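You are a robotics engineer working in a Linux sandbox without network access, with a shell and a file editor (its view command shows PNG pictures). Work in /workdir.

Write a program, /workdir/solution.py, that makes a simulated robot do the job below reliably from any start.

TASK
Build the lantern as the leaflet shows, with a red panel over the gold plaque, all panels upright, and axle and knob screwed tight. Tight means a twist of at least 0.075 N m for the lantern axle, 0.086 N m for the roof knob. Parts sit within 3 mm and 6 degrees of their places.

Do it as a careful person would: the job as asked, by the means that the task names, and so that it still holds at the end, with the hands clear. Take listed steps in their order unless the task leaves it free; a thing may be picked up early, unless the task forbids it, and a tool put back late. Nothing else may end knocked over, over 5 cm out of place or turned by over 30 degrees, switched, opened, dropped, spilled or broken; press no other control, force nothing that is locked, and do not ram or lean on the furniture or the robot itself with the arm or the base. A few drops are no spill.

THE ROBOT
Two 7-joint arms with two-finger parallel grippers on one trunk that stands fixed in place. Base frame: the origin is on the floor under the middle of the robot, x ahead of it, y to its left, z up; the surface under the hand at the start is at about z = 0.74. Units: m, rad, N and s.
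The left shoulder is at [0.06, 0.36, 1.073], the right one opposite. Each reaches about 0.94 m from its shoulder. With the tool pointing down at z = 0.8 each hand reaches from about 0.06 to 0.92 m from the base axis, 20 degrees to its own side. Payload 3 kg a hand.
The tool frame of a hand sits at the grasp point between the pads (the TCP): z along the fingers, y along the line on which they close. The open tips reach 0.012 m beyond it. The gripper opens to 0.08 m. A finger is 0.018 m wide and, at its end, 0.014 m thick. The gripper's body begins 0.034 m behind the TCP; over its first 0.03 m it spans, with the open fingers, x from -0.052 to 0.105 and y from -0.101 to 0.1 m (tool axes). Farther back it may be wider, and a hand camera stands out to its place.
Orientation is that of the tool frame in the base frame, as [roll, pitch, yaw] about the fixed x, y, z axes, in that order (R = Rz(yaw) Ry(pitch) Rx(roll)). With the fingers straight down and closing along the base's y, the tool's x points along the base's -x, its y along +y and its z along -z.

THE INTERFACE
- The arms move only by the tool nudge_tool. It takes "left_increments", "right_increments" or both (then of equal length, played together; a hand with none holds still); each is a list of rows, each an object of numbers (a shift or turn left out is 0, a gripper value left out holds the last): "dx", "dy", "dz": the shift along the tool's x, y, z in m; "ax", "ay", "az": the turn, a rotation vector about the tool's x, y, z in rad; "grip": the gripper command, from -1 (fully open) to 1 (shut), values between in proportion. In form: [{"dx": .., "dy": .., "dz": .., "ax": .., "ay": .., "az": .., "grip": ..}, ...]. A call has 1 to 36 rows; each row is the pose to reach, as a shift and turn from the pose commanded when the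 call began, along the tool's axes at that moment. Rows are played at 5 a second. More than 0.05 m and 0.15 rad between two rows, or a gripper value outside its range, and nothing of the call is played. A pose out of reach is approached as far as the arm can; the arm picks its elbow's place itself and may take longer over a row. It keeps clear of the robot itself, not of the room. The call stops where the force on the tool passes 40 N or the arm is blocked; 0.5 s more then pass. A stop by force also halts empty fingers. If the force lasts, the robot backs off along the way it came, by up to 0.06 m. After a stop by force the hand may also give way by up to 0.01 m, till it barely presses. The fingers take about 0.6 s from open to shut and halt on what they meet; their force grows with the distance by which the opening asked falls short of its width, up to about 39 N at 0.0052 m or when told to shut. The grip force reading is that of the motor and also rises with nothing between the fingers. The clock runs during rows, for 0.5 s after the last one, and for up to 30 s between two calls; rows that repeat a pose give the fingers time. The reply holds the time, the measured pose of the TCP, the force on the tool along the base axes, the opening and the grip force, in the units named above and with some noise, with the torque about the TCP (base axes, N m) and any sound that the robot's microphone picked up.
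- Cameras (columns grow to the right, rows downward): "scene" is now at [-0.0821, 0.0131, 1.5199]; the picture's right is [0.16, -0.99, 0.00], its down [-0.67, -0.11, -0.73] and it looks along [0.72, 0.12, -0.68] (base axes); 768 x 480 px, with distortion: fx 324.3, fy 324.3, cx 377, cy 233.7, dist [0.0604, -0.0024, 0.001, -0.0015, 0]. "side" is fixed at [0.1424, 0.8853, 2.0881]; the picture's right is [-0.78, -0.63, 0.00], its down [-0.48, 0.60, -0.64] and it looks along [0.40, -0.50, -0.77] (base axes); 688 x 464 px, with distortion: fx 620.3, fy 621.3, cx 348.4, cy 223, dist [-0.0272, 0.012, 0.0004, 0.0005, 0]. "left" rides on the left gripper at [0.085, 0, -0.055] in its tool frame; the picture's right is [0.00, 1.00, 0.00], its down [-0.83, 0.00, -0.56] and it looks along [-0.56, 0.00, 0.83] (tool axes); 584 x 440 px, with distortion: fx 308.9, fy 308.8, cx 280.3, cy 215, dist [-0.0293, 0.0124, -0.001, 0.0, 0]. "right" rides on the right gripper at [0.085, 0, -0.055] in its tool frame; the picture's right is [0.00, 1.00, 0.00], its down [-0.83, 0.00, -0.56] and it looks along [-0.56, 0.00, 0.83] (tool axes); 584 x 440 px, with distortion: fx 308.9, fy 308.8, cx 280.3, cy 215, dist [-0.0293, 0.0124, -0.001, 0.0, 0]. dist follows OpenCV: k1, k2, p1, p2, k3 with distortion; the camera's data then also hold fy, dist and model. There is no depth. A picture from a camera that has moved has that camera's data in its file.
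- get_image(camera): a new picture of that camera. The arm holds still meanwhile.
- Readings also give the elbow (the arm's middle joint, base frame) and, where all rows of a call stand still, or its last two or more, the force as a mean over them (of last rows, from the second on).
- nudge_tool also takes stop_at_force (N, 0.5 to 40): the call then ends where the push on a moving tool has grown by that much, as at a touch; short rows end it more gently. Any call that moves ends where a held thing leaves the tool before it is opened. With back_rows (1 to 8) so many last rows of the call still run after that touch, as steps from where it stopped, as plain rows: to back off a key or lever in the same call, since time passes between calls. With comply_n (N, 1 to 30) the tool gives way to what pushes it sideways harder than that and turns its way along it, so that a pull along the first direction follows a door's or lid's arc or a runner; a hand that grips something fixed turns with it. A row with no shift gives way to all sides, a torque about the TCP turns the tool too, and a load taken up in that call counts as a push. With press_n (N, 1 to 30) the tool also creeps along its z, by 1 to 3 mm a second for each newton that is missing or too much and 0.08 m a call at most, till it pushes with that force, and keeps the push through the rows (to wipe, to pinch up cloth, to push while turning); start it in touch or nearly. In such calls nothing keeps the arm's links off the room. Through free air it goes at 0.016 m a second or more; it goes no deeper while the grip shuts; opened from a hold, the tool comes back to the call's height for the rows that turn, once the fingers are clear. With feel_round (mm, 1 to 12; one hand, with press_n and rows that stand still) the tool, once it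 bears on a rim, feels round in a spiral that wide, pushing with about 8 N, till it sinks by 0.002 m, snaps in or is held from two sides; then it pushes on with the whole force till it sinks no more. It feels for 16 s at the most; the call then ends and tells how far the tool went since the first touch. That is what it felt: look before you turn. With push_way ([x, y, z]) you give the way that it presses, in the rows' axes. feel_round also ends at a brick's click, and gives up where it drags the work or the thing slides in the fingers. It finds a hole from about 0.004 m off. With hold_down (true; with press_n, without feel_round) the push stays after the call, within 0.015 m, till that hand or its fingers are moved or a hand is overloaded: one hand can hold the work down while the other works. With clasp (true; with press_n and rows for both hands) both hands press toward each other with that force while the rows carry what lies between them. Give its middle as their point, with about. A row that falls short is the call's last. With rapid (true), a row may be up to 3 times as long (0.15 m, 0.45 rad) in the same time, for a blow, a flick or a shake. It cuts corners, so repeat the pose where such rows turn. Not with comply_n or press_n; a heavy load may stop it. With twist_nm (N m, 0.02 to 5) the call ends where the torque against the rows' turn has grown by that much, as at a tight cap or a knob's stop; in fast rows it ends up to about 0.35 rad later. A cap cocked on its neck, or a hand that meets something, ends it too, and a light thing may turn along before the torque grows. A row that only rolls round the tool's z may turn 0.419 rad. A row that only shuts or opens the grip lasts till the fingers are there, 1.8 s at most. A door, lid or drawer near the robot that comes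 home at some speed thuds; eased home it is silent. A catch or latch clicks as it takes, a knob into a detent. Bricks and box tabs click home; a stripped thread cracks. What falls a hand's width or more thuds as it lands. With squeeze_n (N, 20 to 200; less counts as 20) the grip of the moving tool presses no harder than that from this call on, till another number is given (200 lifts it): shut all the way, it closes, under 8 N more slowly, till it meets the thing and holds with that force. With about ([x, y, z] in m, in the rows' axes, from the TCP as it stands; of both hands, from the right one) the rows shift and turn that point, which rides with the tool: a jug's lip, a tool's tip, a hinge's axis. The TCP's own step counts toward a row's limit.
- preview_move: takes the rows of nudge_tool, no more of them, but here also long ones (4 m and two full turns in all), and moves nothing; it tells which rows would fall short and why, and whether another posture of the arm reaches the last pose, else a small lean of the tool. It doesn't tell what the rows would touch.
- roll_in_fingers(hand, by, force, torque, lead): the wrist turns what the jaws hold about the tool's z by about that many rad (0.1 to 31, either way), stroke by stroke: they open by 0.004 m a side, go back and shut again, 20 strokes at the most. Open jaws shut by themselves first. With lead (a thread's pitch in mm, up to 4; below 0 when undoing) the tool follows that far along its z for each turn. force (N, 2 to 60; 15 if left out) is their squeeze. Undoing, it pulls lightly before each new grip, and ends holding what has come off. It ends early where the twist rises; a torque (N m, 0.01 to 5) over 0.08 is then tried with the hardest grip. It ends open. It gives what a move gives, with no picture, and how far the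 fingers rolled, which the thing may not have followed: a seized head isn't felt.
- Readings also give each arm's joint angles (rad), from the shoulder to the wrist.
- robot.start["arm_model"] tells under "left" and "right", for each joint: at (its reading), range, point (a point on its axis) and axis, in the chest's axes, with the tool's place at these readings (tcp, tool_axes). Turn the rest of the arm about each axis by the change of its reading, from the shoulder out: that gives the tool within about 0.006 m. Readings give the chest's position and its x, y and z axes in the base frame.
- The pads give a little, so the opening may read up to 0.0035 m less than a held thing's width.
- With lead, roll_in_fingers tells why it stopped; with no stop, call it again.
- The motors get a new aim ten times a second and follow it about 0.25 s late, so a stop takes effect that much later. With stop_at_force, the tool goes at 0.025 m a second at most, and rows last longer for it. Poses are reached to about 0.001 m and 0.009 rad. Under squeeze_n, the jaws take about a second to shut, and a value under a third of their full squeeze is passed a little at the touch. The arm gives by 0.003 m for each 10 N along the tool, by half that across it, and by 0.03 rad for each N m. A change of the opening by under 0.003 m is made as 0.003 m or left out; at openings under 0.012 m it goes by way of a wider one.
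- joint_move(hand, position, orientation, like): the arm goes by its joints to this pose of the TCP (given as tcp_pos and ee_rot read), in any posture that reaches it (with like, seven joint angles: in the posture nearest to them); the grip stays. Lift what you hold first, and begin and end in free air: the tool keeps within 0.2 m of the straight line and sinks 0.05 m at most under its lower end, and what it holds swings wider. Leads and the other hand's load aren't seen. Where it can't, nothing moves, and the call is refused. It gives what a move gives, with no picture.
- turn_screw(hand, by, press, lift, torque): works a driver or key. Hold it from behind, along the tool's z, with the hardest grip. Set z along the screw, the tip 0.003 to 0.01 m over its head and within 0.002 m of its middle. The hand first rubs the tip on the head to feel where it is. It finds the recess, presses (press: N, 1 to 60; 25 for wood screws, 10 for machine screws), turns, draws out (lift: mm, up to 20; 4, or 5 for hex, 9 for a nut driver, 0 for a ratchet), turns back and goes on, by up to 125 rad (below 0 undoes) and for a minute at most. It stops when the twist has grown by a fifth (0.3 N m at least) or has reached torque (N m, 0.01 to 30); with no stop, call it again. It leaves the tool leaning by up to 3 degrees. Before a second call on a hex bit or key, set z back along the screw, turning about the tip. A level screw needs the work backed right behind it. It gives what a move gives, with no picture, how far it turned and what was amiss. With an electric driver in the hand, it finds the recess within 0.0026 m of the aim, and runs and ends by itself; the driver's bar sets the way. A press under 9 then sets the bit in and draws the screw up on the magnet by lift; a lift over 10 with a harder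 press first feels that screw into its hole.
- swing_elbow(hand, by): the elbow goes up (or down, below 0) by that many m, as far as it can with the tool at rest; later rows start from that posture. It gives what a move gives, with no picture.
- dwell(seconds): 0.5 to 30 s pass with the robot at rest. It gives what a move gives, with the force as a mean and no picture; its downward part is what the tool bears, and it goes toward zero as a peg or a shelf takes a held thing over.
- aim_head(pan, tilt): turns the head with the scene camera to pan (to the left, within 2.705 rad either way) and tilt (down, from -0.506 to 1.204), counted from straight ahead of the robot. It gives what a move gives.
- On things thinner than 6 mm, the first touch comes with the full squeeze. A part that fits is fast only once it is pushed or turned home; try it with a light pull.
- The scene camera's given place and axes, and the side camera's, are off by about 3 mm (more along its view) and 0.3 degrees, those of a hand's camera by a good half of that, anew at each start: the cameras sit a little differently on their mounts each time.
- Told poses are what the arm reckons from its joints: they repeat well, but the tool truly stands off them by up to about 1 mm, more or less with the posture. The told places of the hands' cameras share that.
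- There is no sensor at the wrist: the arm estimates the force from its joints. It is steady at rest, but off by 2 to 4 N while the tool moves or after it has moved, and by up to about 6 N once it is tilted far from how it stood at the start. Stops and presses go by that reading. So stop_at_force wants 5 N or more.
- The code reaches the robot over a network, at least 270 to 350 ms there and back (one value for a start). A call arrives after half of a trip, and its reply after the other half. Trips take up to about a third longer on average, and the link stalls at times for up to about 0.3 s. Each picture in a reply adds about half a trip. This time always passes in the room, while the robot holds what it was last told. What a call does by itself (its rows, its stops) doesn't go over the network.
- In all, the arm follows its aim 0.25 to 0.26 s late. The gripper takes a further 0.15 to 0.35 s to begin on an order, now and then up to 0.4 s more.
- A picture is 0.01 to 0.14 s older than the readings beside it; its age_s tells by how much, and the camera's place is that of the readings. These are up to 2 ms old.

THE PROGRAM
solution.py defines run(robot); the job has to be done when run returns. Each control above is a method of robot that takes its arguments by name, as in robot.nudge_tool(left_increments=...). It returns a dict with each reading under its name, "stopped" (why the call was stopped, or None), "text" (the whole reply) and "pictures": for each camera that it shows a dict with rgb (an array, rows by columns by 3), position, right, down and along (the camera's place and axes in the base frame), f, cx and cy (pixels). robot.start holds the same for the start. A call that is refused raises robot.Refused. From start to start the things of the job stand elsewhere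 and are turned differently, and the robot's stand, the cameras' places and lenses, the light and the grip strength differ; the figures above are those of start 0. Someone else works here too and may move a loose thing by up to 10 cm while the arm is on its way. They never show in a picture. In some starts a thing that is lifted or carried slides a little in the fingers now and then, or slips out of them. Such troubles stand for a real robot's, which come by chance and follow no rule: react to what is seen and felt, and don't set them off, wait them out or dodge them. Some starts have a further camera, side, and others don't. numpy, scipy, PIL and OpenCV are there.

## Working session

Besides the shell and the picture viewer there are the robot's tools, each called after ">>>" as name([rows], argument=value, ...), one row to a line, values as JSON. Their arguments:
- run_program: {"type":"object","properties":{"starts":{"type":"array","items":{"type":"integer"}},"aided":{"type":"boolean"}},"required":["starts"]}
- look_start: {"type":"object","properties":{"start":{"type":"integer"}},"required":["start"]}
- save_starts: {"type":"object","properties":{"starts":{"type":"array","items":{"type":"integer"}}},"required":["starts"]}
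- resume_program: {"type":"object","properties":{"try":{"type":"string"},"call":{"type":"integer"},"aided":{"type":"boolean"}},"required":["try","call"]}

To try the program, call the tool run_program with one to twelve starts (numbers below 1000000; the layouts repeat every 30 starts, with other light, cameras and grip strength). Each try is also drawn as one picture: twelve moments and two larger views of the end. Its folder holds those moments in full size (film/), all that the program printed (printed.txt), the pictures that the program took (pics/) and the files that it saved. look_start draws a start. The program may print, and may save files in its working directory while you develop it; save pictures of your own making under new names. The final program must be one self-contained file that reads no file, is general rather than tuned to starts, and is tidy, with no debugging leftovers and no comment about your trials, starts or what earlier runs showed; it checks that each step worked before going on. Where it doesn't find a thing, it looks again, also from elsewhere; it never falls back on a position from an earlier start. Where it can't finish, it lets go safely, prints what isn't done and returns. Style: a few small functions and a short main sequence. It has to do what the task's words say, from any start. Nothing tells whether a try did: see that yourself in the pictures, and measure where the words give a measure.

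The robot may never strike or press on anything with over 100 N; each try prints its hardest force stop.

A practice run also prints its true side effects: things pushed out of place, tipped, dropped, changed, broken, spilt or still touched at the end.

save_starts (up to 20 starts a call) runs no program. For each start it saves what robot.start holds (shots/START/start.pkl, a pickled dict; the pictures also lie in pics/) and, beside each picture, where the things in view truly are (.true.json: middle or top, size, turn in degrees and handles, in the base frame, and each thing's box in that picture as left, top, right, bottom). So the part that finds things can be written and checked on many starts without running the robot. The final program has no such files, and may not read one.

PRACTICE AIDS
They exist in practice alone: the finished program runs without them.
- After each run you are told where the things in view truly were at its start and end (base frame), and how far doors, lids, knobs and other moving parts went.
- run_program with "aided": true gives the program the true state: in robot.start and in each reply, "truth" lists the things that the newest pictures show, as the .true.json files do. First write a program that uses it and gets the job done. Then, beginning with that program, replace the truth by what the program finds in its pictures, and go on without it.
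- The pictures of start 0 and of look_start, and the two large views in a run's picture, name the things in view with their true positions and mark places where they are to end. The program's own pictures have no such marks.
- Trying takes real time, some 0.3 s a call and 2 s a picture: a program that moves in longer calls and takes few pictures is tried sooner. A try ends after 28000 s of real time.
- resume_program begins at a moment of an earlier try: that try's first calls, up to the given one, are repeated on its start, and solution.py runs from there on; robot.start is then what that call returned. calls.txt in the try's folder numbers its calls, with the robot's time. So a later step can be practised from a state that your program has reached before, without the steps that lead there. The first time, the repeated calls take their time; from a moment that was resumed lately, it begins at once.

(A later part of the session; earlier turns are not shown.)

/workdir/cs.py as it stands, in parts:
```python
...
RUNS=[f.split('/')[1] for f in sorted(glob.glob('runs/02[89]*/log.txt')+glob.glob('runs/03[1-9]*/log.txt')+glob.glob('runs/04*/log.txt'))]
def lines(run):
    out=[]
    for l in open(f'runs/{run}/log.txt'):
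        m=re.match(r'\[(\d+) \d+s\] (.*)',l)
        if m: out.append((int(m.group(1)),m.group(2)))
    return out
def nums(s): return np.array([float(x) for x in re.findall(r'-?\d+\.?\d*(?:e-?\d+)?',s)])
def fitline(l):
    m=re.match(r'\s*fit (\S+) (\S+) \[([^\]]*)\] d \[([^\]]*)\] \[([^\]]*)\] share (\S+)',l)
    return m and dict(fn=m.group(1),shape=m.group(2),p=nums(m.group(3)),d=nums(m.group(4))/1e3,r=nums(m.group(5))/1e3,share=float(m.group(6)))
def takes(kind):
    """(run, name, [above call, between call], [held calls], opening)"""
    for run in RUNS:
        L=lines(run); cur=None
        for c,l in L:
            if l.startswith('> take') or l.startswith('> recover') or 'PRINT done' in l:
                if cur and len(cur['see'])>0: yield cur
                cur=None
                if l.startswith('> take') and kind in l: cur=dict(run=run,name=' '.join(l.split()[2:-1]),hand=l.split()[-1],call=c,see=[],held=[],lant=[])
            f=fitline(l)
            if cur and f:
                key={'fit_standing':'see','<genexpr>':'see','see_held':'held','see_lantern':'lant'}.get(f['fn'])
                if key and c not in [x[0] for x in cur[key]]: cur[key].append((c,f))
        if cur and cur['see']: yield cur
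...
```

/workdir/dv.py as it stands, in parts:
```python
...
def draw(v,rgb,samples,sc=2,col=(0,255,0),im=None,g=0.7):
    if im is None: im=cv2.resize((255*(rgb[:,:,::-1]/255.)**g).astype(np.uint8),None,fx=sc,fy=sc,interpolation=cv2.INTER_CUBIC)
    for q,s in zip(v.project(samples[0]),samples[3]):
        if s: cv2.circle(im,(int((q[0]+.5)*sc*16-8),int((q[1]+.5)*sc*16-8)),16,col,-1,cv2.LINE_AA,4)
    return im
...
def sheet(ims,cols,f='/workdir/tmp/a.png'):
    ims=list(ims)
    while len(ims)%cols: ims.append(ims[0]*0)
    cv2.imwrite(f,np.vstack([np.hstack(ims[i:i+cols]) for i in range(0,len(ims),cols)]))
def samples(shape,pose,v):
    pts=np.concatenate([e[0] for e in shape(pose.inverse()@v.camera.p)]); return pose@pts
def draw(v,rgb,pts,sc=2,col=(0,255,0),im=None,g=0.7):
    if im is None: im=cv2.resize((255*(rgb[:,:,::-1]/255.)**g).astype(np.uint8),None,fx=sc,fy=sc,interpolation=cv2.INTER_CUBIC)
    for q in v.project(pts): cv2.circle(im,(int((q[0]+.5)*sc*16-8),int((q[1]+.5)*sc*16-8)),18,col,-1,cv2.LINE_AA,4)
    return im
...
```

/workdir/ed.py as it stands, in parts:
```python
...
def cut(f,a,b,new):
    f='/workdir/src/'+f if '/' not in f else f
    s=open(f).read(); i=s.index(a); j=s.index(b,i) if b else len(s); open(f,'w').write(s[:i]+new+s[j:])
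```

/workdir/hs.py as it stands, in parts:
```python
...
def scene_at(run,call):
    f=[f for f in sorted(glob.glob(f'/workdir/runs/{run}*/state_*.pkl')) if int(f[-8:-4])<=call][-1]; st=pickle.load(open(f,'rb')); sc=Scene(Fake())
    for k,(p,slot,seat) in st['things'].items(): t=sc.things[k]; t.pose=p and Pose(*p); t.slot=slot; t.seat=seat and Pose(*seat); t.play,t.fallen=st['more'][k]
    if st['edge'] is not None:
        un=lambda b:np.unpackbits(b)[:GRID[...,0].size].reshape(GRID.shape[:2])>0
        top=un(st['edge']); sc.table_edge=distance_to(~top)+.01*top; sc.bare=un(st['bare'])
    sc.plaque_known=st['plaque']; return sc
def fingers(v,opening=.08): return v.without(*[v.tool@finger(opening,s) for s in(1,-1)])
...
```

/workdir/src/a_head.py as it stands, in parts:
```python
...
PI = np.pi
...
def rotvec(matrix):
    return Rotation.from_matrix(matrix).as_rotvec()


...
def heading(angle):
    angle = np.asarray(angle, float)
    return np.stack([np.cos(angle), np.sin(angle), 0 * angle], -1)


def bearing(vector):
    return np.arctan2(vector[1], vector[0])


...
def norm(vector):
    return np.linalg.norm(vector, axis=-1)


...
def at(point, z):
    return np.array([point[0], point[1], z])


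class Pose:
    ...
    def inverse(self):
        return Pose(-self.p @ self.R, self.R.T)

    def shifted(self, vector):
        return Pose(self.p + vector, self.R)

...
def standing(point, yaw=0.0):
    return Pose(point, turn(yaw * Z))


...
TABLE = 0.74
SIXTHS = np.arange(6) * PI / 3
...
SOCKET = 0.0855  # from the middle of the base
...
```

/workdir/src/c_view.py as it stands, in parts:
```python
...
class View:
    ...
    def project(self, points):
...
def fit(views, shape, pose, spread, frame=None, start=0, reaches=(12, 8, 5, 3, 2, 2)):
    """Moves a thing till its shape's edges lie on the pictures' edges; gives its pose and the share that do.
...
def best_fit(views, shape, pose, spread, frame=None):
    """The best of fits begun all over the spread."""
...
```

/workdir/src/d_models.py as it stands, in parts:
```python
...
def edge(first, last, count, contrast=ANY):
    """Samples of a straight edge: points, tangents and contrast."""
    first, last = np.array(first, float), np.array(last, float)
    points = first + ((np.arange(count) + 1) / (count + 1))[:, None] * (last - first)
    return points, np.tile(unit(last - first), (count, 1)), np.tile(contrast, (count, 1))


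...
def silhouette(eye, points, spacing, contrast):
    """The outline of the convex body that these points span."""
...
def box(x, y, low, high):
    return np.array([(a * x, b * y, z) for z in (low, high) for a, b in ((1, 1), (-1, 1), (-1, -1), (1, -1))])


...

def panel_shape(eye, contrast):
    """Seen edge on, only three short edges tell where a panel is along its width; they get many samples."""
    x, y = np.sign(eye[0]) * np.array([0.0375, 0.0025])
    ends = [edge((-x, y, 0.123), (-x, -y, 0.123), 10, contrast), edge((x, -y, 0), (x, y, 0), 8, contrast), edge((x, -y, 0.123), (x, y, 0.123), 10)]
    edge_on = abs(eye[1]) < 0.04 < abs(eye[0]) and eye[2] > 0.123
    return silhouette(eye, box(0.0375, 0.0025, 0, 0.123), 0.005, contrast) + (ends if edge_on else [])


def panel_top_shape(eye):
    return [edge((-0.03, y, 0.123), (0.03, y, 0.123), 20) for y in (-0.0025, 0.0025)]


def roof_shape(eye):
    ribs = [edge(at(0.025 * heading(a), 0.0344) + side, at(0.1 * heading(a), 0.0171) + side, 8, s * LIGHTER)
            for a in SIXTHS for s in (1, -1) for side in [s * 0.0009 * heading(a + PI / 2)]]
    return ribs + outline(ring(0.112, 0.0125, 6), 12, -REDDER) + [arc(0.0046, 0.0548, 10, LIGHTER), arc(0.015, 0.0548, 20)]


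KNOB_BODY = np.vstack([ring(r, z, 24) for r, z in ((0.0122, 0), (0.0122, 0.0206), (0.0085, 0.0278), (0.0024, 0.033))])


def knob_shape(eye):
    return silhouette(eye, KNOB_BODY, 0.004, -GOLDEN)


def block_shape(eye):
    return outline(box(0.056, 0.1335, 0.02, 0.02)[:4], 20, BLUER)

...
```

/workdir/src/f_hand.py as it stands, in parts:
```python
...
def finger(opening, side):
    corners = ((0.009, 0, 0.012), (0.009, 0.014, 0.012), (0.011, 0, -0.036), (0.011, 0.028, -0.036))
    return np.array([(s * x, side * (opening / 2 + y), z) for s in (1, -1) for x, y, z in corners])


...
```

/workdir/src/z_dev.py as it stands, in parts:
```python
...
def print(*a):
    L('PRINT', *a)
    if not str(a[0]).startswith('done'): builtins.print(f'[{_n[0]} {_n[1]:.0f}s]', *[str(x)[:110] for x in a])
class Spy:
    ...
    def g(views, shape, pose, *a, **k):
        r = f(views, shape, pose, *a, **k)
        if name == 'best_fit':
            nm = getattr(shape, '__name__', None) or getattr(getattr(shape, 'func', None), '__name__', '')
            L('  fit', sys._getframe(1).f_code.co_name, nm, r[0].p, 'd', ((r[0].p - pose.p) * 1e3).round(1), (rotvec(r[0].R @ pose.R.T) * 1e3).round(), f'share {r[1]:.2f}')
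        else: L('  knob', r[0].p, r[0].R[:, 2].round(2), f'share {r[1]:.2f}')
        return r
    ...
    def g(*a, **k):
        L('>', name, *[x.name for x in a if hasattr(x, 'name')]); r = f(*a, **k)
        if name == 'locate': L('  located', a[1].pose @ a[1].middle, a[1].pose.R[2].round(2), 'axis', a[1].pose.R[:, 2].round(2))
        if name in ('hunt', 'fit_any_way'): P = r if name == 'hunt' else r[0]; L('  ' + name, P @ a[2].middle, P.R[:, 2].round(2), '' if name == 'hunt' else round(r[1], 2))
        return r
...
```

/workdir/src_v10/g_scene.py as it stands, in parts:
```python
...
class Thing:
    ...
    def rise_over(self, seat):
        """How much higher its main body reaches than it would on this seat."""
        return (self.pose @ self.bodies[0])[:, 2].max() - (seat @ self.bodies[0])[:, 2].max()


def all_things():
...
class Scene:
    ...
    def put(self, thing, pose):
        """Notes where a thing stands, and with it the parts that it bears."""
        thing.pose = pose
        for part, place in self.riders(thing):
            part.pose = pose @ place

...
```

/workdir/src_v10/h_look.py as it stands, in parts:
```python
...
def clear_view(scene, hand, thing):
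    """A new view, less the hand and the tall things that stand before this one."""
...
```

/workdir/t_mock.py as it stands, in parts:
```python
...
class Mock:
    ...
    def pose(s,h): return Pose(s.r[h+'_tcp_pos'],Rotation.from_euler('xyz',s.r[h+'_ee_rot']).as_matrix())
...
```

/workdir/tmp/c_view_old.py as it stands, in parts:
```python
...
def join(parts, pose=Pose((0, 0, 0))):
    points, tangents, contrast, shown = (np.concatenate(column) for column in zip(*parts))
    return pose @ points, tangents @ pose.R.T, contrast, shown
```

View /workdir/tmp/a.png

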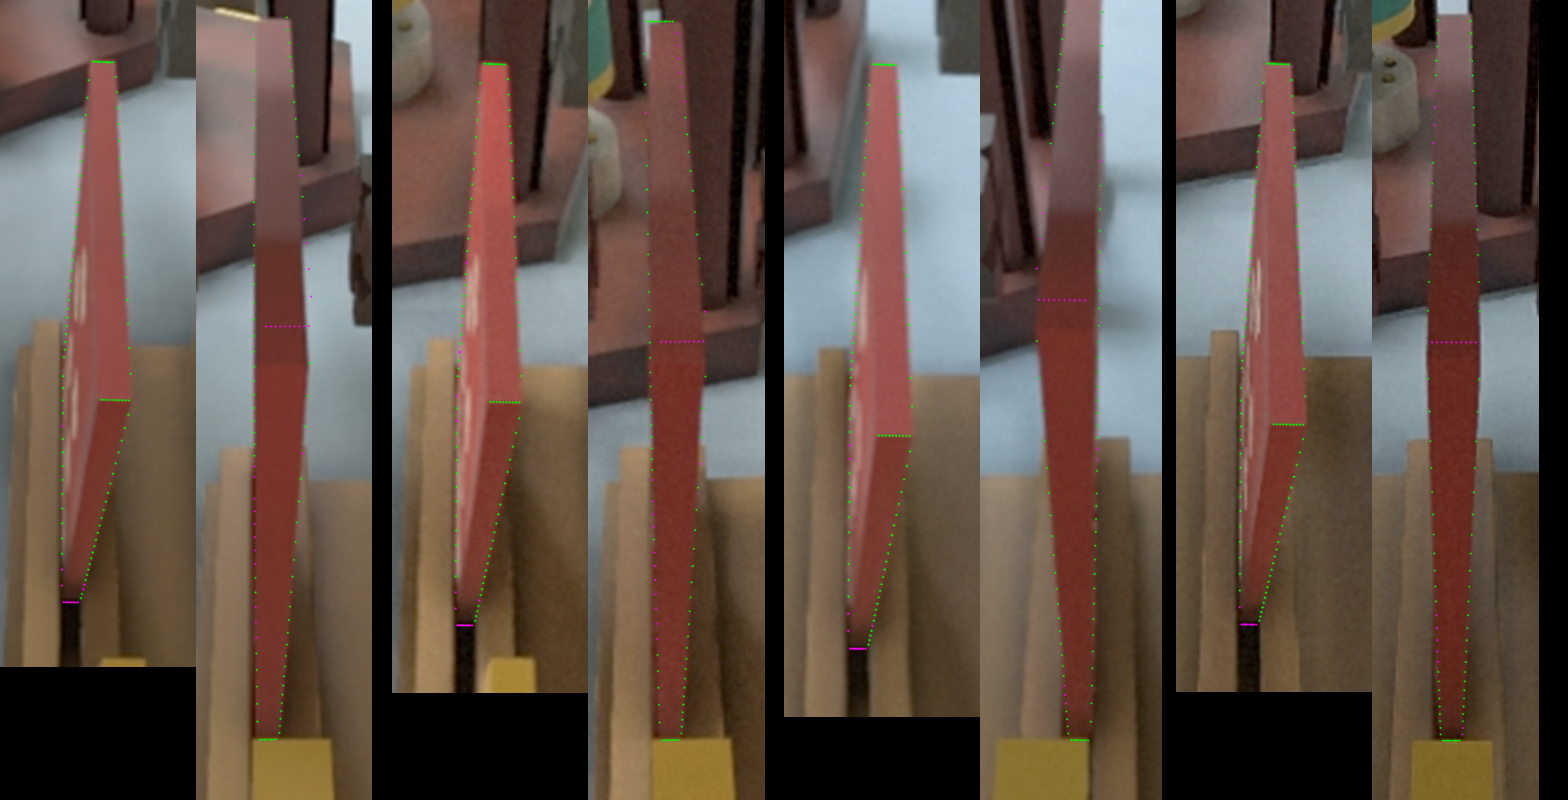

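```bash
cd /workdir && cat > t52.py <<'EOF'
# panel seat checks in the logs
from cs import *
def seat_cases(kind='panel'):
    for run in RUNS:
        name=None; pics=[]; last=None
        for c,l in lines(run):
            if l.startswith('> take'): name=' '.join(l.split()[2:-1])
            if l.startswith('pic'): pics.append(c)
            f=fitline(l)
            if f and f['shape']=='panel_top_shape':
                if last is None or last['c']!=c:
                    if last: yield last
                    last=dict(run=run,c=c,name=name,pics=pics[-2:],fits=[])
                last['fits'].append(f)
        if last: yield last
if __name__=='__main__':
    for x in seat_cases():
        print(x['run'][4:],x['c'],x['name'],x['pics'],' '.join('%.0f:%.2f'%((f['p'][2]-.763)*1e3,f['share']) for f in x['fits']))
EOF
python t52.py
```

```text
start76 211 red panel 1 [209, 211] -0:0.91 7:0.69 7:0.69 23:0.36 34:0.29
start76 227 red panel 2 [225, 227] 2:0.97 4:0.94 17:0.38 24:0.43 33:0.28
start76 242 red panel 3 [240, 242] -2:0.83 6:0.62 6:0.62 13:0.55 34:0.39
start76 260 yellow panel 1 [258, 260] -1:0.93 7:0.77 7:0.76 18:0.63 31:0.48
start76 276 yellow panel 2 [274, 276] -1:0.92 6:0.74 12:0.55 21:0.41 32:0.36
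start76 292 yellow panel 3 [290, 292] 0:0.59 7:0.96 11:0.96 21:0.50 36:0.19
start79 382 red panel 1 [380, 382] 1:0.93 1:0.93 13:0.54 24:0.37 32:0.31
start79 399 red panel 2 [397, 399] 2:0.84 10:0.84 10:0.67 21:0.52 35:0.44
start79 415 red panel 3 [413, 415] -2:0.99 -2:0.99 15:0.74 22:0.36 32:0.23
start79 431 yellow panel 1 [429, 431] 0:1.00 1:1.00 13:0.58 23:0.39 32:0.28
start79 449 yellow panel 2 [447, 449] 2:0.95 2:0.95 8:0.70 14:0.56 32:0.26
start90 253 red panel 1 [251, 253] 2:0.79 2:0.79 8:0.58 14:0.48 32:0.21
start90 268 red panel 2 [266, 268] -1:0.66 16:0.61 17:0.61 23:0.39 34:0.33
start90 286 red panel 3 [284, 286] 1:0.82 2:0.82 10:0.71 10:0.70 34:0.41
start90 302 yellow panel 1 [300, 302] 3:0.64 4:0.74 12:0.58 23:0.59 30:0.55
start90 318 yellow panel 2 [316, 318] 1:0.86 1:0.86 13:0.51 19:0.35 27:0.31
start90 336 yellow panel 3 [334, 336] -1:0.99 -1:0.99 13:0.28 22:0.17 30:0.09
start106 206 red panel 1 [204, 206] 0:0.95 0:0.95 8:0.78 22:0.52 39:0.50
start106 223 red panel 2 [221, 223] 2:0.84 3:0.90 10:0.75 24:0.48 34:0.25
start106 241 red panel 3 [239, 241] -0:0.97 -0:0.99 8:0.77 23:0.46 35:0.29
start106 258 yellow panel 1 [256, 258] 2:0.93 2:1.00 11:0.75 24:0.47 34:0.24
start106 276 yellow panel 2 [274, 276] -0:0.86 7:0.77 7:0.76 25:0.55 32:0.43
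start106 293 yellow panel 3 [291, 293] 3:1.00 3:1.00 11:0.78 25:0.57 35:0.46
start109 234 red panel 1 [232, 234] 1:0.99 9:0.79 10:0.79 22:0.59 34:0.37
start109 249 red panel 2 [247, 249] 3:0.99 3:0.99 11:0.77 26:0.56 30:0.54
start109 266 red panel 3 [264, 266] 0:1.00 8:0.75 8:0.75 24:0.46 36:0.30
start109 283 yellow panel 1 [281, 283] 3:0.99 3:0.94 11:0.84 27:0.56 29:0.45
start109 301 yellow panel 2 [299, 301] 0:0.91 8:0.75 8:0.75 8:0.75 34:0.23
start109 318 yellow panel 3 [316, 318] 2:1.00 2:0.99 10:0.75 23:0.47 34:0.34
start120 208 red panel 1 [206, 208] -1:0.96 -1:0.97 8:0.75 24:0.47 34:0.29
start120 225 red panel 2 [223, 225] 0:0.76 8:0.81 9:0.79 21:0.59 34:0.44
start120 250 red panel 3 [248, 250] 2:0.27 11:0.33 19:0.31 25:0.32 33:0.27
start120 270 yellow panel 1 [268, 270] -1:0.34 5:0.36 20:0.39 26:0.47 38:0.35
start150 372 red panel 1 [370, 372] 1:0.20 8:0.21 14:0.22 26:0.17 36:0.20
start162 589 red panel 1 [587, 589] 2:0.98 3:0.98 10:0.79 23:0.60 30:0.47
start162 606 red panel 2 [604, 606] 2:0.99 2:0.97 10:0.78 24:0.48 33:0.36
start162 623 red panel 3 [621, 623] 1:0.97 2:0.97 10:0.80 25:0.59 32:0.44
start162 642 yellow panel 1 [640, 642] 1:0.84 2:0.91 11:0.75 10:0.75 34:0.33
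start162 661 yellow panel 2 [659, 661] 1:0.97 2:0.97 10:0.75 25:0.51 32:0.39
start162 677 yellow panel 3 [675, 677] 3:1.00 3:0.90 11:0.81 21:0.63 32:0.44
start183 205 red panel 1 [203, 205] -0:0.69 8:0.79 8:0.79 24:0.57 36:0.44
start183 220 red panel 2 [218, 220] -1:0.66 9:0.69 9:0.69 22:0.59 34:0.49
start183 237 red panel 3 [235, 237] -1:0.80 6:0.74 6:0.74 24:0.47 34:0.27
start183 291 yellow panel 2 [289, 291] 7:0.79 7:0.79 8:0.60 24:0.53 37:0.49
start189 263 red panel 1 [261, 263] 0:0.97 8:0.75 8:0.75 24:0.46 34:0.26
start189 280 red panel 2 [278, 280] -1:0.89 8:0.72 8:0.72 25:0.54 35:0.41
start189 295 red panel 3 [293, 295] 2:0.80 10:0.83 10:0.81 22:0.57 34:0.53
start189 313 yellow panel 1 [311, 313] 2:0.97 2:0.88 9:0.74 22:0.53 32:0.43
start189 338 yellow panel 2 [336, 338] 3:0.68 4:0.57 12:0.50 27:0.33 36:0.36
start189 368 yellow panel 3 [366, 368] 1:0.42 12:0.45 16:0.48 23:0.45 34:0.33
start194 267 red panel 1 [265, 267] 2:1.00 2:1.00 10:0.77 22:0.50 32:0.30
start194 285 red panel 2 [283, 285] 2:0.99 2:0.93 10:0.79 24:0.57 32:0.42
start194 303 red panel 3 [301, 303] 0:1.00 0:1.00 9:0.75 16:0.55 34:0.28
start194 319 yellow panel 1 [317, 319] 1:0.94 1:0.94 9:0.82 24:0.54 31:0.32
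start194 336 yellow panel 2 [334, 336] 2:1.00 2:1.00 10:0.79 25:0.60 33:0.40
start194 354 yellow panel 3 [352, 354] 1:1.00 1:1.00 10:0.75 24:0.47 34:0.24
```

```bash
cd /workdir && cat > t53.py <<'EOF'
from t52 import *
import sys
def case(x):
    sc=scene_at(x['run'],x['c']); part=sc.things[x['name']]; f=x['fits'][0]; p=f['p']-f['d']
    lant=[fitline(l) for c,l in lines(x['run']) if c<x['c'] and 'see_lantern' in l][-1]
    B=standing(at(lant['p'],TABLE),sc.base.pose.yaw+lant['r'][2]); side=int(round((bearing(p-B.p)-B.yaw-PI/6)/(PI/3)))%6
    a=SIXTHS[side]+PI/6; part.seat=standing(at(SOCKET*.866*heading(a),.023),a+PI/2); B=B.shifted(at(p-(B@part.seat).p,0)); sc.put(sc.base,B); part.slot=None
    views=[]
    for c in x['pics']:
        v=VC(x['run'],c); h=H(); h.look=lambda v=v:v; h.hiding=lambda v=v:[v.tool@finger(.05,s) for s in(1,-1)]
        views.append(clear_view(sc,h,part) if MASK else fingers(v,.05))
    return sc,part,views
MASK=True
def top_shape(eye,con):
    c=box(.0375,.0025,.123,.123)[:4]
    return [edge((-0.03, y, 0.123), (0.03, y, 0.123), 20) for y in (-0.0025, 0.0025)]+[edge(c[k],c[(k+1)%4],10,con) for k in (1,3)]*int(abs(eye[1])<.04)
def one(x):
    sc,part,views=case(x); seat=sc.base.pose@part.seat; out=[]
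    for con in (-np.array([.6,0,0]),):
        S=partial(top_shape,con=con); spread=(.002,.002,.003,.004,.004,.02)
        out.append([(lambda r:(part.rise_over(seat) if not setattr(part,'pose',r[0]) else 0,r[1]))(best_fit(views,S,seat.shifted(z*Z),spread)) for z in (0,.008,.016,.025,.034)])
    return x,out
if __name__=='__main__':
    from multiprocessing import Pool
    for x,out in Pool(2).map(one,list(seat_cases())):
        print(x['run'][9:],x['c'],x['name'][:1]+x['name'][-1],' | '.join(' '.join('%.0f:%.2f'%(h*1e3,s) for h,s in o) for o in out))
EOF
time python t53.py
```

```text
76 211 r1 0:0.88 0:0.88 7:0.71 22:0.27 34:0.19
76 227 r2 -0:0.98 -0:0.98 13:0.56 23:0.41 32:0.28
76 242 r3 -0:0.86 8:0.70 8:0.70 15:0.49 34:0.29
76 260 y1 1:0.98 8:0.82 8:0.81 20:0.49 34:0.29
76 276 y2 0:0.96 6:0.77 12:0.50 17:0.38 33:0.17
76 292 y3 2:1.00 5:0.99 10:0.99 22:0.25 36:0.20
79 382 r1 1:0.92 1:0.92 13:0.51 22:0.32 32:0.28
79 399 r2 1:0.88 9:0.83 9:0.72 23:0.39 33:0.27
79 415 r3 0:0.99 1:0.99 13:0.56 25:0.21 31:0.20
79 431 y1 1:1.00 2:1.00 14:0.34 24:0.43 32:0.27
79 449 y2 2:0.95 2:0.84 8:0.73 14:0.57 32:0.21
90 253 r1 2:0.79 8:0.74 8:0.63 14:0.43 36:0.21
90 268 r2 2:0.84 2:0.84 15:0.61 25:0.34 35:0.24
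90 286 r3 1:0.99 1:0.99 10:0.78 25:0.27 34:0.20
90 302 y1 1:0.99 1:0.98 10:0.80 22:0.50 39:0.26
90 318 y2 2:0.91 8:0.74 14:0.54 19:0.35 30:0.31
90 336 y3 1:0.99 2:0.99 15:0.24 22:0.23 34:0.01
106 206 r1 2:1.00 2:1.00 10:0.77 20:0.46 39:0.35
106 223 r2 1:0.99 1:0.99 10:0.78 23:0.50 34:0.20
106 241 r3 2:0.98 2:0.97 10:0.79 24:0.37 37:0.21
106 258 y1 2:1.00 2:1.00 10:0.78 10:0.78 34:0.18
106 276 y2 2:1.00 2:1.00 10:0.78 24:0.45 33:0.25
106 293 y3 2:1.00 2:1.00 10:0.82 24:0.49 35:0.29
109 234 r1 2:0.98 10:0.80 10:0.80 23:0.34 37:0.31
109 249 r2 2:0.98 2:0.98 10:0.82 22:0.53 34:0.27
109 266 r3 2:1.00 10:0.78 10:0.78 25:0.28 34:0.27
109 283 y1 2:1.00 2:1.00 10:0.84 21:0.47 32:0.30
109 301 y2 2:1.00 2:1.00 10:0.77 27:0.30 31:0.33
109 318 y3 1:1.00 2:1.00 10:0.78 24:0.29 41:0.23
120 208 r1 1:0.98 1:0.98 10:0.80 27:0.35 28:0.35
120 225 r2 1:1.00 2:1.00 9:0.77 23:0.47 40:0.28
120 250 r3 -3:0.37 0:0.31 23:0.38 27:0.38 30:0.37
120 270 y1 -5:0.42 6:0.34 13:0.31 28:0.33 41:0.30
150 372 r1 2:0.18 8:0.17 15:0.20 28:0.20 31:0.18
162 589 r1 2:0.98 2:0.99 10:0.82 24:0.53 30:0.29
162 606 r2 2:1.00 2:1.00 11:0.78 24:0.33 33:0.25
162 623 r3 1:0.97 1:0.96 10:0.81 22:0.50 35:0.29
162 642 y1 2:1.00 2:0.99 11:0.78 25:0.40 36:0.20
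162 661 y2 2:1.00 2:1.00 10:0.78 24:0.36 32:0.25
162 677 y3 2:1.00 2:1.00 11:0.79 22:0.54 31:0.31
183 205 r1 1:0.95 1:0.95 9:0.81 26:0.41 28:0.37
183 220 r2 1:0.95 2:0.95 10:0.77 24:0.46 39:0.24
183 237 r3 1:0.99 9:0.76 9:0.74 25:0.23 34:0.20
183 291 y2 2:0.99 2:1.00 9:0.79 24:0.43 33:0.27
189 263 r1 2:1.00 10:0.78 10:0.78 25:0.28 34:0.19
189 280 r2 2:0.94 10:0.81 10:0.82 26:0.36 35:0.36
189 295 r3 1:0.96 9:0.85 9:0.85 20:0.52 35:0.29
189 313 y1 1:0.98 1:0.98 9:0.76 14:0.59 35:0.23
189 338 y2 2:0.57 3:0.55 11:0.44 29:0.44 32:0.41
189 368 y3 2:0.45 12:0.53 18:0.57 19:0.57 34:0.25
194 267 r1 2:1.00 2:1.00 10:0.78 24:0.36 35:0.20
194 285 r2 2:1.00 2:1.00 10:0.80 24:0.53 33:0.26
194 303 r3 1:0.98 2:0.98 10:0.77 16:0.53 40:0.25
194 319 y1 1:1.00 1:1.00 10:0.82 24:0.43 33:0.25
194 336 y2 1:1.00 2:1.00 10:0.81 22:0.40 33:0.30
194 354 y3 1:1.00 1:1.00 10:0.78 25:0.36 34:0.17
real	0m22.485s
user	0m42.940s
sys	0m0.881s
```

```bash
cd /workdir && python - <<'EOF'
from ed import *
cut('d_models.py','def panel_shape(','def roof_shape','''def panel_top_shape(eye):
    """Seen edge on, only the short ends tell where a panel is along its width, so they get many samples."""
    ends = [edge((x, -0.0025, 0.123), (x, 0.0025, 0.123), 10) for x in (-0.0375, 0.0375)]
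    return [edge((-0.03, y, 0.123), (0.03, y, 0.123), 20) for y in (-0.0025, 0.0025)] + ends * int(abs(eye[1]) < 0.04)


def panel_shape(eye, contrast):
    x = np.sign(eye[0]) * 0.0375
    if abs(eye[1]) < 0.04 < abs(eye[0]) and eye[2] > 0.123:
        return panel_top_shape(eye) + [edge((x, y, 0.015), (x, y, 0.123), 20) for y in (-0.0025, 0.0025)]
    return silhouette(eye, box(0.0375, 0.0025, 0, 0.123), 0.005, contrast)


def panel_foot_shape(eye):
    x = np.sign(eye[0]) * 0.0375
    return [edge((x, -0.002, 0), (x, 0.002, 0), 16)]


''')
EOF
cat > t54.py <<'EOF'
from cs import *
def one(t):
    sc=scene_at(t['run'],t['call']); part=sc.things[t['name']]
    if part.fallen or len(t['see'])<2: return None
    r=[]; S=part.shape
    for k in (0,1):
        v=fingers(VC(t['run'],t['see'][k][0]),.023); dice=np.random.default_rng(0)
        P0=part.pose if k==0 else r[0][0]
        T=[fit([v],S,P0,(.004,.004,.0008,.05,.003,.05) if k==0 else (.001,.001,.0008,.01,.003,.02),standing(P0.p,P0.yaw),dice.normal(0,1,6)*(i>0)) for i in range(24)]
        T.sort(key=lambda x:-x[1]); top=lambda P:P@(0,0,.113)
        sec=[s for P,s in T if norm(top(P)-top(T[0][0]))>.002]
        r.append((T[0][0],T[0][1],sec[0] if sec else 0,np.mean([norm(top(P)-top(T[0][0]))<.001 for P,s in T])))
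    d=(r[1][0]@(0,0,.113)-r[0][0]@(0,0,.113))@part.pose.R*1e3
    e=part.pose.inverse()@r[0][0]
    # held
    hs=[]
    HS=lambda eye:S(eye)+panel_foot_shape(eye)
    for c,f in t['held'][:3]:
        v=VC(t['run'],c); g=part.grips[0]; P=v.tool@g.inverse(); dice=np.random.default_rng(0)
        T=[fit([v],HS,P,(.003,.0004,.003,.004,.04,.02),v.tool,dice.normal(0,1,6)*(i>0)) for i in range(30)]; T.sort(key=lambda x:-x[1])
        sec=[s for Q,s in T if norm(Q.p-T[0][0].p)>.0015]; Q=v.tool.inverse()@T[0][0]
        hs.append((c,*((Q@g.p)*1e3)[[0,2]],Q.p[0]*1e3,T[0][1],sec[0] if sec else 0,((v.tool.inverse()@f['p'])*1e3)[0]))
    x0=(v.tool.inverse()@np.zeros(3))
    v1=VC(t['run'],t['see'][1][0]); 
    return t['run'],t['name'],(r[0][1],r[0][2],r[0][3],r[1][1],r[1][2],r[1][3],*d[:2]),hs,e.p*1e3,rotvec(e.R)*1e3
if __name__=='__main__':
    from multiprocessing import Pool
    R=[r for r in Pool(2).map(one,list(takes('panel'))) if r]
    A=np.array([r[2] for r in R])
    print('  above share',np.percentile(A[:,0],(0,10,50)).round(2),'margin',np.percentile(A[:,0]-A[:,1],(0,10,50)).round(2),'basin',np.percentile(A[:,2],(0,10,50)).round(2))
    print('  betw. share',np.percentile(A[:,3],(0,10,50)).round(2),'margin',np.percentile(A[:,3]-A[:,4],(0,10,50)).round(2),'basin',np.percentile(A[:,5],(0,10,50)).round(2))
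    print('  |dx|',np.percentile(abs(A[:,6]),(50,90,100)).round(2),'|dy|',np.percentile(abs(A[:,7]),(50,90,100)).round(2))
    print('offsets',np.percentile(abs(np.array([np.r_[r[4],r[5]] for r in R])),(50,90,98),axis=0).round(1))
    for r in R: print(r[0][9:],r[1][:1]+r[1][-1],'dx %.1f'%r[2][6],' | '.join('%d top %.1f z %.1f foot %.1f %.2f/%.2f (old %.1f)'%h for h in r[3]))
EOF
time python t54.py
```

```text
  above share [0.16 0.71 0.79] margin [0.01 0.15 0.26] basin [0.04 0.04 0.17]
  betw. share [0.18 0.7  0.83] margin [0.   0.37 0.5 ] basin [0.38 0.82 0.88]
  |dx| [0.16 0.36 1.15] |dy| [0.13 0.29 1.16]
offsets [[ 1.6  1.   0.4 43.   0.3  4.7]
 [ 4.4  2.7  0.5 61.3  0.6 18.1]
 [ 7.5  4.4  0.6 69.9  0.8 43.4]]
76 r1 dx 0.0 202 top -4.2 z -1.2 foot -1.9 0.72/0.72 (old 0.3)
76 r2 dx 0.0 219 top -0.8 z 1.2 foot -0.2 0.89/0.83 (old 0.4)
76 r3 dx -0.1 234 top 6.0 z 0.3 foot -1.9 0.89/0.75 (old 0.2)
76 y1 dx -0.1 250 top -0.6 z 0.8 foot -0.2 0.98/0.83 (old 1.2)
76 y2 dx -0.0 267 top -0.0 z 0.2 foot -1.4 0.87/0.75 (old 0.1)
76 y3 dx -0.2 284 top -3.2 z -1.4 foot -0.6 0.92/0.92 (old 0.8)
79 r1 dx 0.2 374 top -1.0 z 0.7 foot -1.2 0.84/0.81 (old -0.5)
79 r2 dx 0.1 391 top 0.3 z 1.6 foot -1.2 0.96/0.89 (old -0.3)
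79 r3 dx 0.1 406 top -0.9 z -0.5 foot -2.2 0.91/0.85 (old -1.1)
79 y1 dx -1.2 423 top -1.0 z -0.6 foot -1.9 0.96/0.81 (old -1.6)
79 y2 dx 0.4 439 top 0.2 z -1.0 foot -3.0 0.97/0.81 (old -1.1)
90 r1 dx -0.0 243 top -3.0 z -1.5 foot -1.3 0.76/0.73 (old -1.5)
90 r2 dx 0.0 260 top 0.0 z 0.2 foot -1.9 0.83/0.69 (old -1.3)
90 r3 dx 0.2 276 top -0.3 z 0.8 foot -0.5 0.91/0.89 (old -0.6)
90 y1 dx 0.2 294 top -0.2 z -1.0 foot -1.5 0.88/0.83 (old -1.5)
90 y2 dx -0.0 309 top -0.3 z -1.2 foot -1.1 0.96/0.82 (old -0.6)
90 y3 dx -0.0 327 top -3.2 z -1.1 foot -0.8 0.80/0.79 (old -0.9)
106 r1 dx -0.1 196 top -0.0 z -0.2 foot -1.1 0.94/0.70 (old -0.8) | 198 top -0.1 z -0.2 foot -1.1 0.94/0.87 (old -0.6)
106 r2 dx -0.0 213 top 0.1 z -0.2 foot -0.7 0.77/0.76 (old -0.8)
106 r3 dx 0.3 231 top -0.0 z -0.7 foot -1.1 0.92/0.81 (old -0.5)
106 y1 dx 0.1 248 top -0.3 z -0.6 foot -1.5 0.98/0.86 (old -0.9)
106 y2 dx 0.5 266 top -0.7 z -0.8 foot -1.8 0.99/0.76 (old -1.5)
106 y3 dx 0.0 284 top -0.0 z -0.3 foot -1.3 0.97/0.81 (old 0.7)
109 r1 dx 0.2 225 top -0.2 z 0.1 foot -0.4 0.88/0.81 (old 0.1)
109 r2 dx -0.2 241 top -0.5 z 0.4 foot -1.3 0.96/0.91 (old -0.4)
109 r3 dx 0.2 256 top -0.1 z -0.3 foot -1.4 0.91/0.75 (old -1.1)
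109 y1 dx -0.5 273 top 0.2 z -1.3 foot 0.0 1.00/0.84 (old 0.8)
109 y2 dx 0.1 291 top 0.4 z -0.7 foot -0.4 0.98/0.89 (old 0.1)
109 y3 dx 0.2 310 top 0.4 z -0.3 foot -1.2 0.92/0.78 (old -0.4)
120 r1 dx 0.1 198 top -1.3 z 0.9 foot -2.4 0.75/0.72 (old 0.9)
120 r2 dx -0.2 215 top -0.1 z 0.9 foot -1.4 0.85/0.77 (old 1.6)
120 r3 dx 0.2 232 top -1.1 z 0.1 foot -2.2 0.95/0.84 (old 0.0) | 234 top -1.1 z 0.1 foot -2.2 0.95/0.91 (old 0.1) | 236 top -1.2 z 0.1 foot -2.3 0.94/0.90 (old 0.0)
120 y1 dx 0.1 258 top -4.5 z -1.3 foot -6.4 0.97/0.77 (old 1.2)
139 r1 dx 0.3 
139 r3 dx 0.5 
150 r1 dx 0.0 
150 r1 dx -0.3 357 top -0.6 z 1.1 foot -2.9 0.84/0.54 (old -0.5) | 359 top -0.4 z 1.1 foot -2.3 0.79/0.75 (old -0.5) | 364 top -0.1 z 1.2 foot -6.5 0.78/0.69 (old -4.8)
162 r1 dx 0.1 580 top -0.1 z 1.1 foot -0.8 0.95/0.86 (old -0.1)
162 r2 dx -0.1 598 top -0.0 z 1.0 foot -0.8 0.92/0.81 (old 0.1)
162 r3 dx 0.3 613 top -0.9 z 0.2 foot -1.5 0.94/0.93 (old -0.8)
162 y1 dx 0.0 633 top -0.5 z 0.0 foot -0.7 0.98/0.97 (old -0.0)
162 y2 dx -0.2 651 top -1.8 z -0.1 foot -2.9 0.99/0.85 (old -0.3)
162 y3 dx -0.1 669 top 2.5 z -2.2 foot 5.2 0.99/0.97 (old -1.3)
183 r1 dx -0.0 196 top 0.0 z -0.3 foot -1.0 0.84/0.80 (old 1.3)
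183 r2 dx 0.2 212 top -0.3 z 0.2 foot -1.5 0.84/0.82 (old 0.1)
183 r3 dx 0.1 228 top -0.4 z 0.2 foot -0.9 0.78/0.77 (old 0.9)
183 y2 dx 0.0 281 top -0.2 z -0.9 foot -1.5 0.97/0.85 (old 0.1)
189 r1 dx 0.2 253 top 0.6 z 0.0 foot -1.5 0.79/0.75 (old -1.0)
189 r2 dx -0.0 270 top 0.7 z -1.0 foot -1.2 0.92/0.76 (old -0.1)
189 r3 dx 0.2 287 top -0.4 z 0.5 foot -1.8 0.91/0.76 (old 0.3)
189 y1 dx -0.9 305 top -0.6 z 0.2 foot -1.5 0.97/0.87 (old 0.1)
189 y2 dx -0.3 322 top -5.1 z -3.0 foot -7.3 0.92/0.86 (old 0.0) | 329 top -7.2 z -3.6 foot -19.4 0.65/0.62 (old -0.0)
189 y3 dx 0.4 346 top 0.9 z -0.9 foot -0.5 0.93/0.77 (old 0.5)
194 r1 dx 0.3 259 top 2.6 z -1.7 foot 5.2 0.86/0.84 (old -0.2)
194 r2 dx 0.2 275 top -0.2 z 0.4 foot -0.3 0.92/0.81 (old 0.7)
194 r3 dx 0.2 293 top -0.0 z 0.2 foot -0.7 0.97/0.83 (old 0.9)
194 y1 dx 0.1 311 top -0.8 z 0.5 foot -1.7 1.00/0.87 (old -0.5)
194 y2 dx -0.3 326 top -1.3 z -0.2 foot -2.0 0.99/0.86 (old -0.8)
194 y3 dx -0.3 345 top -0.1 z -0.2 foot -3.0 0.91/0.90 (old -1.6)
real	0m23.951s
user	0m45.539s
sys	0m1.152s
```

```bash
cd /workdir && cat > t55.py <<'EOF'
from cs import *
top=[];foot=[]
for run,c in (('028_start76',202),('028_start76',234),('028_start76',284),('032_start162',669),('033_start194',259),('033_start194',345),('029_start106',248),('033_start183',196),('029_start120',258),('033_start189',322)):
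    v=VC(run,c); part=all_things()['red panel 1']; g=part.grips[0]; P=v.tool@g.inverse()
    S=lambda eye:part.shape(eye)+panel_foot_shape(eye)
    im=draw(v,v.rgb,samples(S,P,v)[::3],6); x=np.sign((P.inverse()@v.camera.p)[0])*.0375
    for L,pt,h in ((top,(x,0,.123),40),(foot,(x,0,0),25)):
        q=(v.project(P@np.array(pt))*6).astype(int); L.append(np.ascontiguousarray(im[q[1]-h*6:q[1]+h*6,q[0]-78:q[0]+78][::-1,::-1]))
cv2.imwrite('tmp/a.png',np.vstack([np.hstack(top),np.hstack(foot)]))
EOF
python t55.py
```

```text
(no output)
```

View /workdir/tmp/a.png

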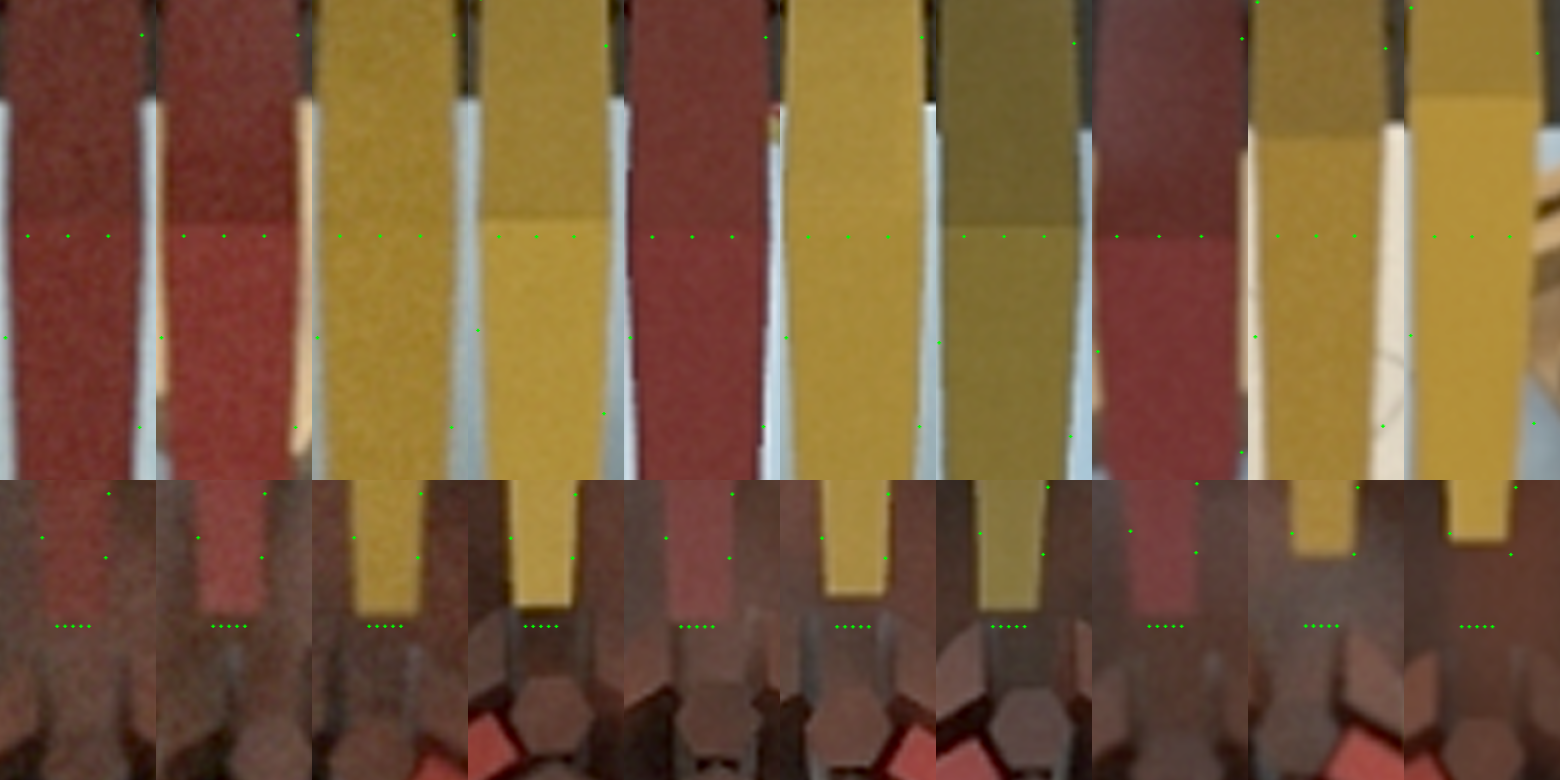

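```bash
cd /workdir && cat > t56.py <<'EOF'
from cs import *
ims=[]
for run in RUNS:
    L=lines(run); pics=[]; cur=None
    for c,l in L:
        if l.startswith('> locate'): cur=l
        if l.startswith('pic'): pics.append(c)
        if 'located' in l and 'panel' in cur and len(ims)<4:
            n=nums(l); print(run,c,cur,l)
            if abs(n[4])<.9: continue
            v=VC(run,pics[-1]); q=v.project(n[:3]).astype(int); a=(q-130).clip(0)
            im=np.zeros((260,260,3),np.uint8); cr=v.rgb[a[1]:a[1]+260,a[0]:a[0]+260,::-1]; im[:cr.shape[0],:cr.shape[1]]=cr
            ims.append(cv2.resize(im,None,fx=3,fy=3,interpolation=cv2.INTER_CUBIC))
sheet(ims[:2],2)
EOF
python t56.py
```

```text
029_start120 297 > locate yellow panel 1   located [0.5889 0.0137 0.8318] [-0.16  0.07  0.98] axis [ 0.02 -0.17  0.98]
029_start120 324 > locate yellow panel 1   located [0.5889 0.0138 0.8319] [-0.16  0.07  0.98] axis [ 0.02 -0.17  0.98]
029_start120 351 > locate yellow panel 1   located [0.5881 0.013  0.83  ] [ 0.15 -0.05  0.99] axis [ 0.03 -0.15  0.99]
029_start120 388 > locate yellow panel 1   located [0.5884 0.0127 0.8294] [ 0.15 -0.05  0.99] axis [ 0.03 -0.15  0.99]
029_start120 418 > locate yellow panel 1   located [0.5896 0.0141 0.8306] [ 0.16 -0.06  0.99] axis [ 0.03 -0.17  0.99]
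029_start120 445 > locate yellow panel 1   located [0.5886 0.0124 0.8295] [-0.15  0.05  0.99] axis [ 0.03 -0.15  0.99]
029_start120 475 > locate yellow panel 1   located [0.5888 0.0143 0.8284] [-0.16  0.07  0.98] axis [ 0.02 -0.18  0.98]
032_start139 369 > locate red panel 1   located [ 0.7776 -0.1955  0.8087] [ 0.   -0.04  1.  ] axis [0.04 0.01 1.  ]
032_start139 396 > locate red panel 2   located [ 0.7775 -0.1957  0.8077] [-0.    0.04  1.  ] axis [0.04 0.01 1.  ]
032_start139 439 > locate red panel 3   located [ 0.8295 -0.18    0.8092] [-0.   -0.09  1.  ] axis [0.09 0.02 1.  ]
032_start139 475 > locate red panel 2   located [ 0.7779 -0.1957  0.8082] [-0.    0.04  1.  ] axis [0.04 0.01 1.  ]
032_start139 512 > locate red panel 1   located [ 0.7779 -0.1956  0.808 ] [ 0.   -0.04  1.  ] axis [0.04 0.01 1.  ]
032_start139 549 > locate red panel 2   located [ 0.7779 -0.1955  0.8083] [0.   0.04 1.  ] axis [0.04 0.01 1.  ]
032_start139 586 > locate red panel 2   located [ 0.7778 -0.1954  0.8079] [ 0.   -0.04  1.  ] axis [0.04 0.01 1.  ]
032_start150 349 > locate red panel 1   located [ 0.7206 -0.147   0.81  ] [-0.01  0.03  1.  ] axis [0.03 0.01 1.  ]
033_start183 273 > locate yellow panel 1   located [ 0.686  -0.273   0.8082] [0.01 0.06 1.  ] axis [ 0.06 -0.01  1.  ]
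033_start183 324 > locate yellow panel 2   located [ 0.5901 -0.0468  0.8247] [0.   0.03 1.  ] axis [-0.02 -0.02  1.  ]
033_start183 361 > locate yellow panel 2   located [ 0.5773 -0.043   0.8246] [-0.   -0.05  1.  ] axis [0.03 0.04 1.  ]
033_start183 400 > locate yellow panel 2   located [ 0.5898 -0.0468  0.8248] [-0.   -0.03  1.  ] axis [-0.02 -0.02  1.  ]
033_start183 437 > locate yellow panel 2   located [ 0.5897 -0.0466  0.8248] [-0.   -0.02  1.  ] axis [-0.02 -0.02  1.  ]
033_start183 474 > locate yellow panel 2   located [ 0.5818 -0.0424  0.8248] [-0.03  0.    1.  ] axis [ 0.02 -0.02  1.  ]
033_start183 511 > locate yellow panel 2   located [ 0.5903 -0.047   0.8246] [-0.01 -0.03  1.  ] axis [-0.03 -0.01  1.  ]
033_start185 388 > locate red panel 1   located [ 0.5667 -0.0542  0.8091] [ 0.   -0.09  1.  ] axis [0.09 0.01 1.  ]
033_start185 422 > locate red panel 1   located [ 0.5672 -0.0541  0.809 ] [-0.   -0.09  1.  ] axis [0.09 0.01 1.  ]
033_start185 449 > locate red panel 1   located [ 0.5675 -0.0542  0.8092] [-0.   -0.08  1.  ] axis [0.08 0.01 1.  ]
033_start185 485 > locate red panel 1   located [ 0.5673 -0.0543  0.8094] [0.   0.08 1.  ] axis [0.08 0.01 1.  ]
033_start185 519 > locate red panel 1   located [ 0.5672 -0.054   0.8093] [0.   0.08 1.  ] axis [0.08 0.01 1.  ]
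033_start185 556 > locate red panel 1   located [ 0.5669 -0.0542  0.809 ] [-0.    0.09  1.  ] axis [0.09 0.01 1.  ]
033_start185 590 > locate red panel 1   located [ 0.5668 -0.0541  0.8091] [ 0.01 -0.1   1.  ] axis [0.09 0.01 1.  ]Traceback (most recent call last):
  File "/workdir/t56.py", line 14, in <module>
    sheet(ims[:2],2)
    ~~~~~^^^^^^^^^^^
  File "/workdir/dv.py", line 29, in sheet
    cv2.imwrite(f,np.vstack([np.hstack(ims[i:i+cols]) for i in range(0,len(ims),cols)]))
                  ~~~~~~~~~^^^^^^^^^^^^^^^^^^^^^^^^^^^^^^^^^^^^^^^^^^^^^^^^^^^^^^^^^^^^
    return _nx.concatenate(arrs, 0, dtype=dtype, casting=casting)
           ~~~~~~~~~~~~~~~^^^^^^^^^^^^^^^^^^^^^^^^^^^^^^^^^^^^^^^
ValueError: need at least one array to concatenate
```

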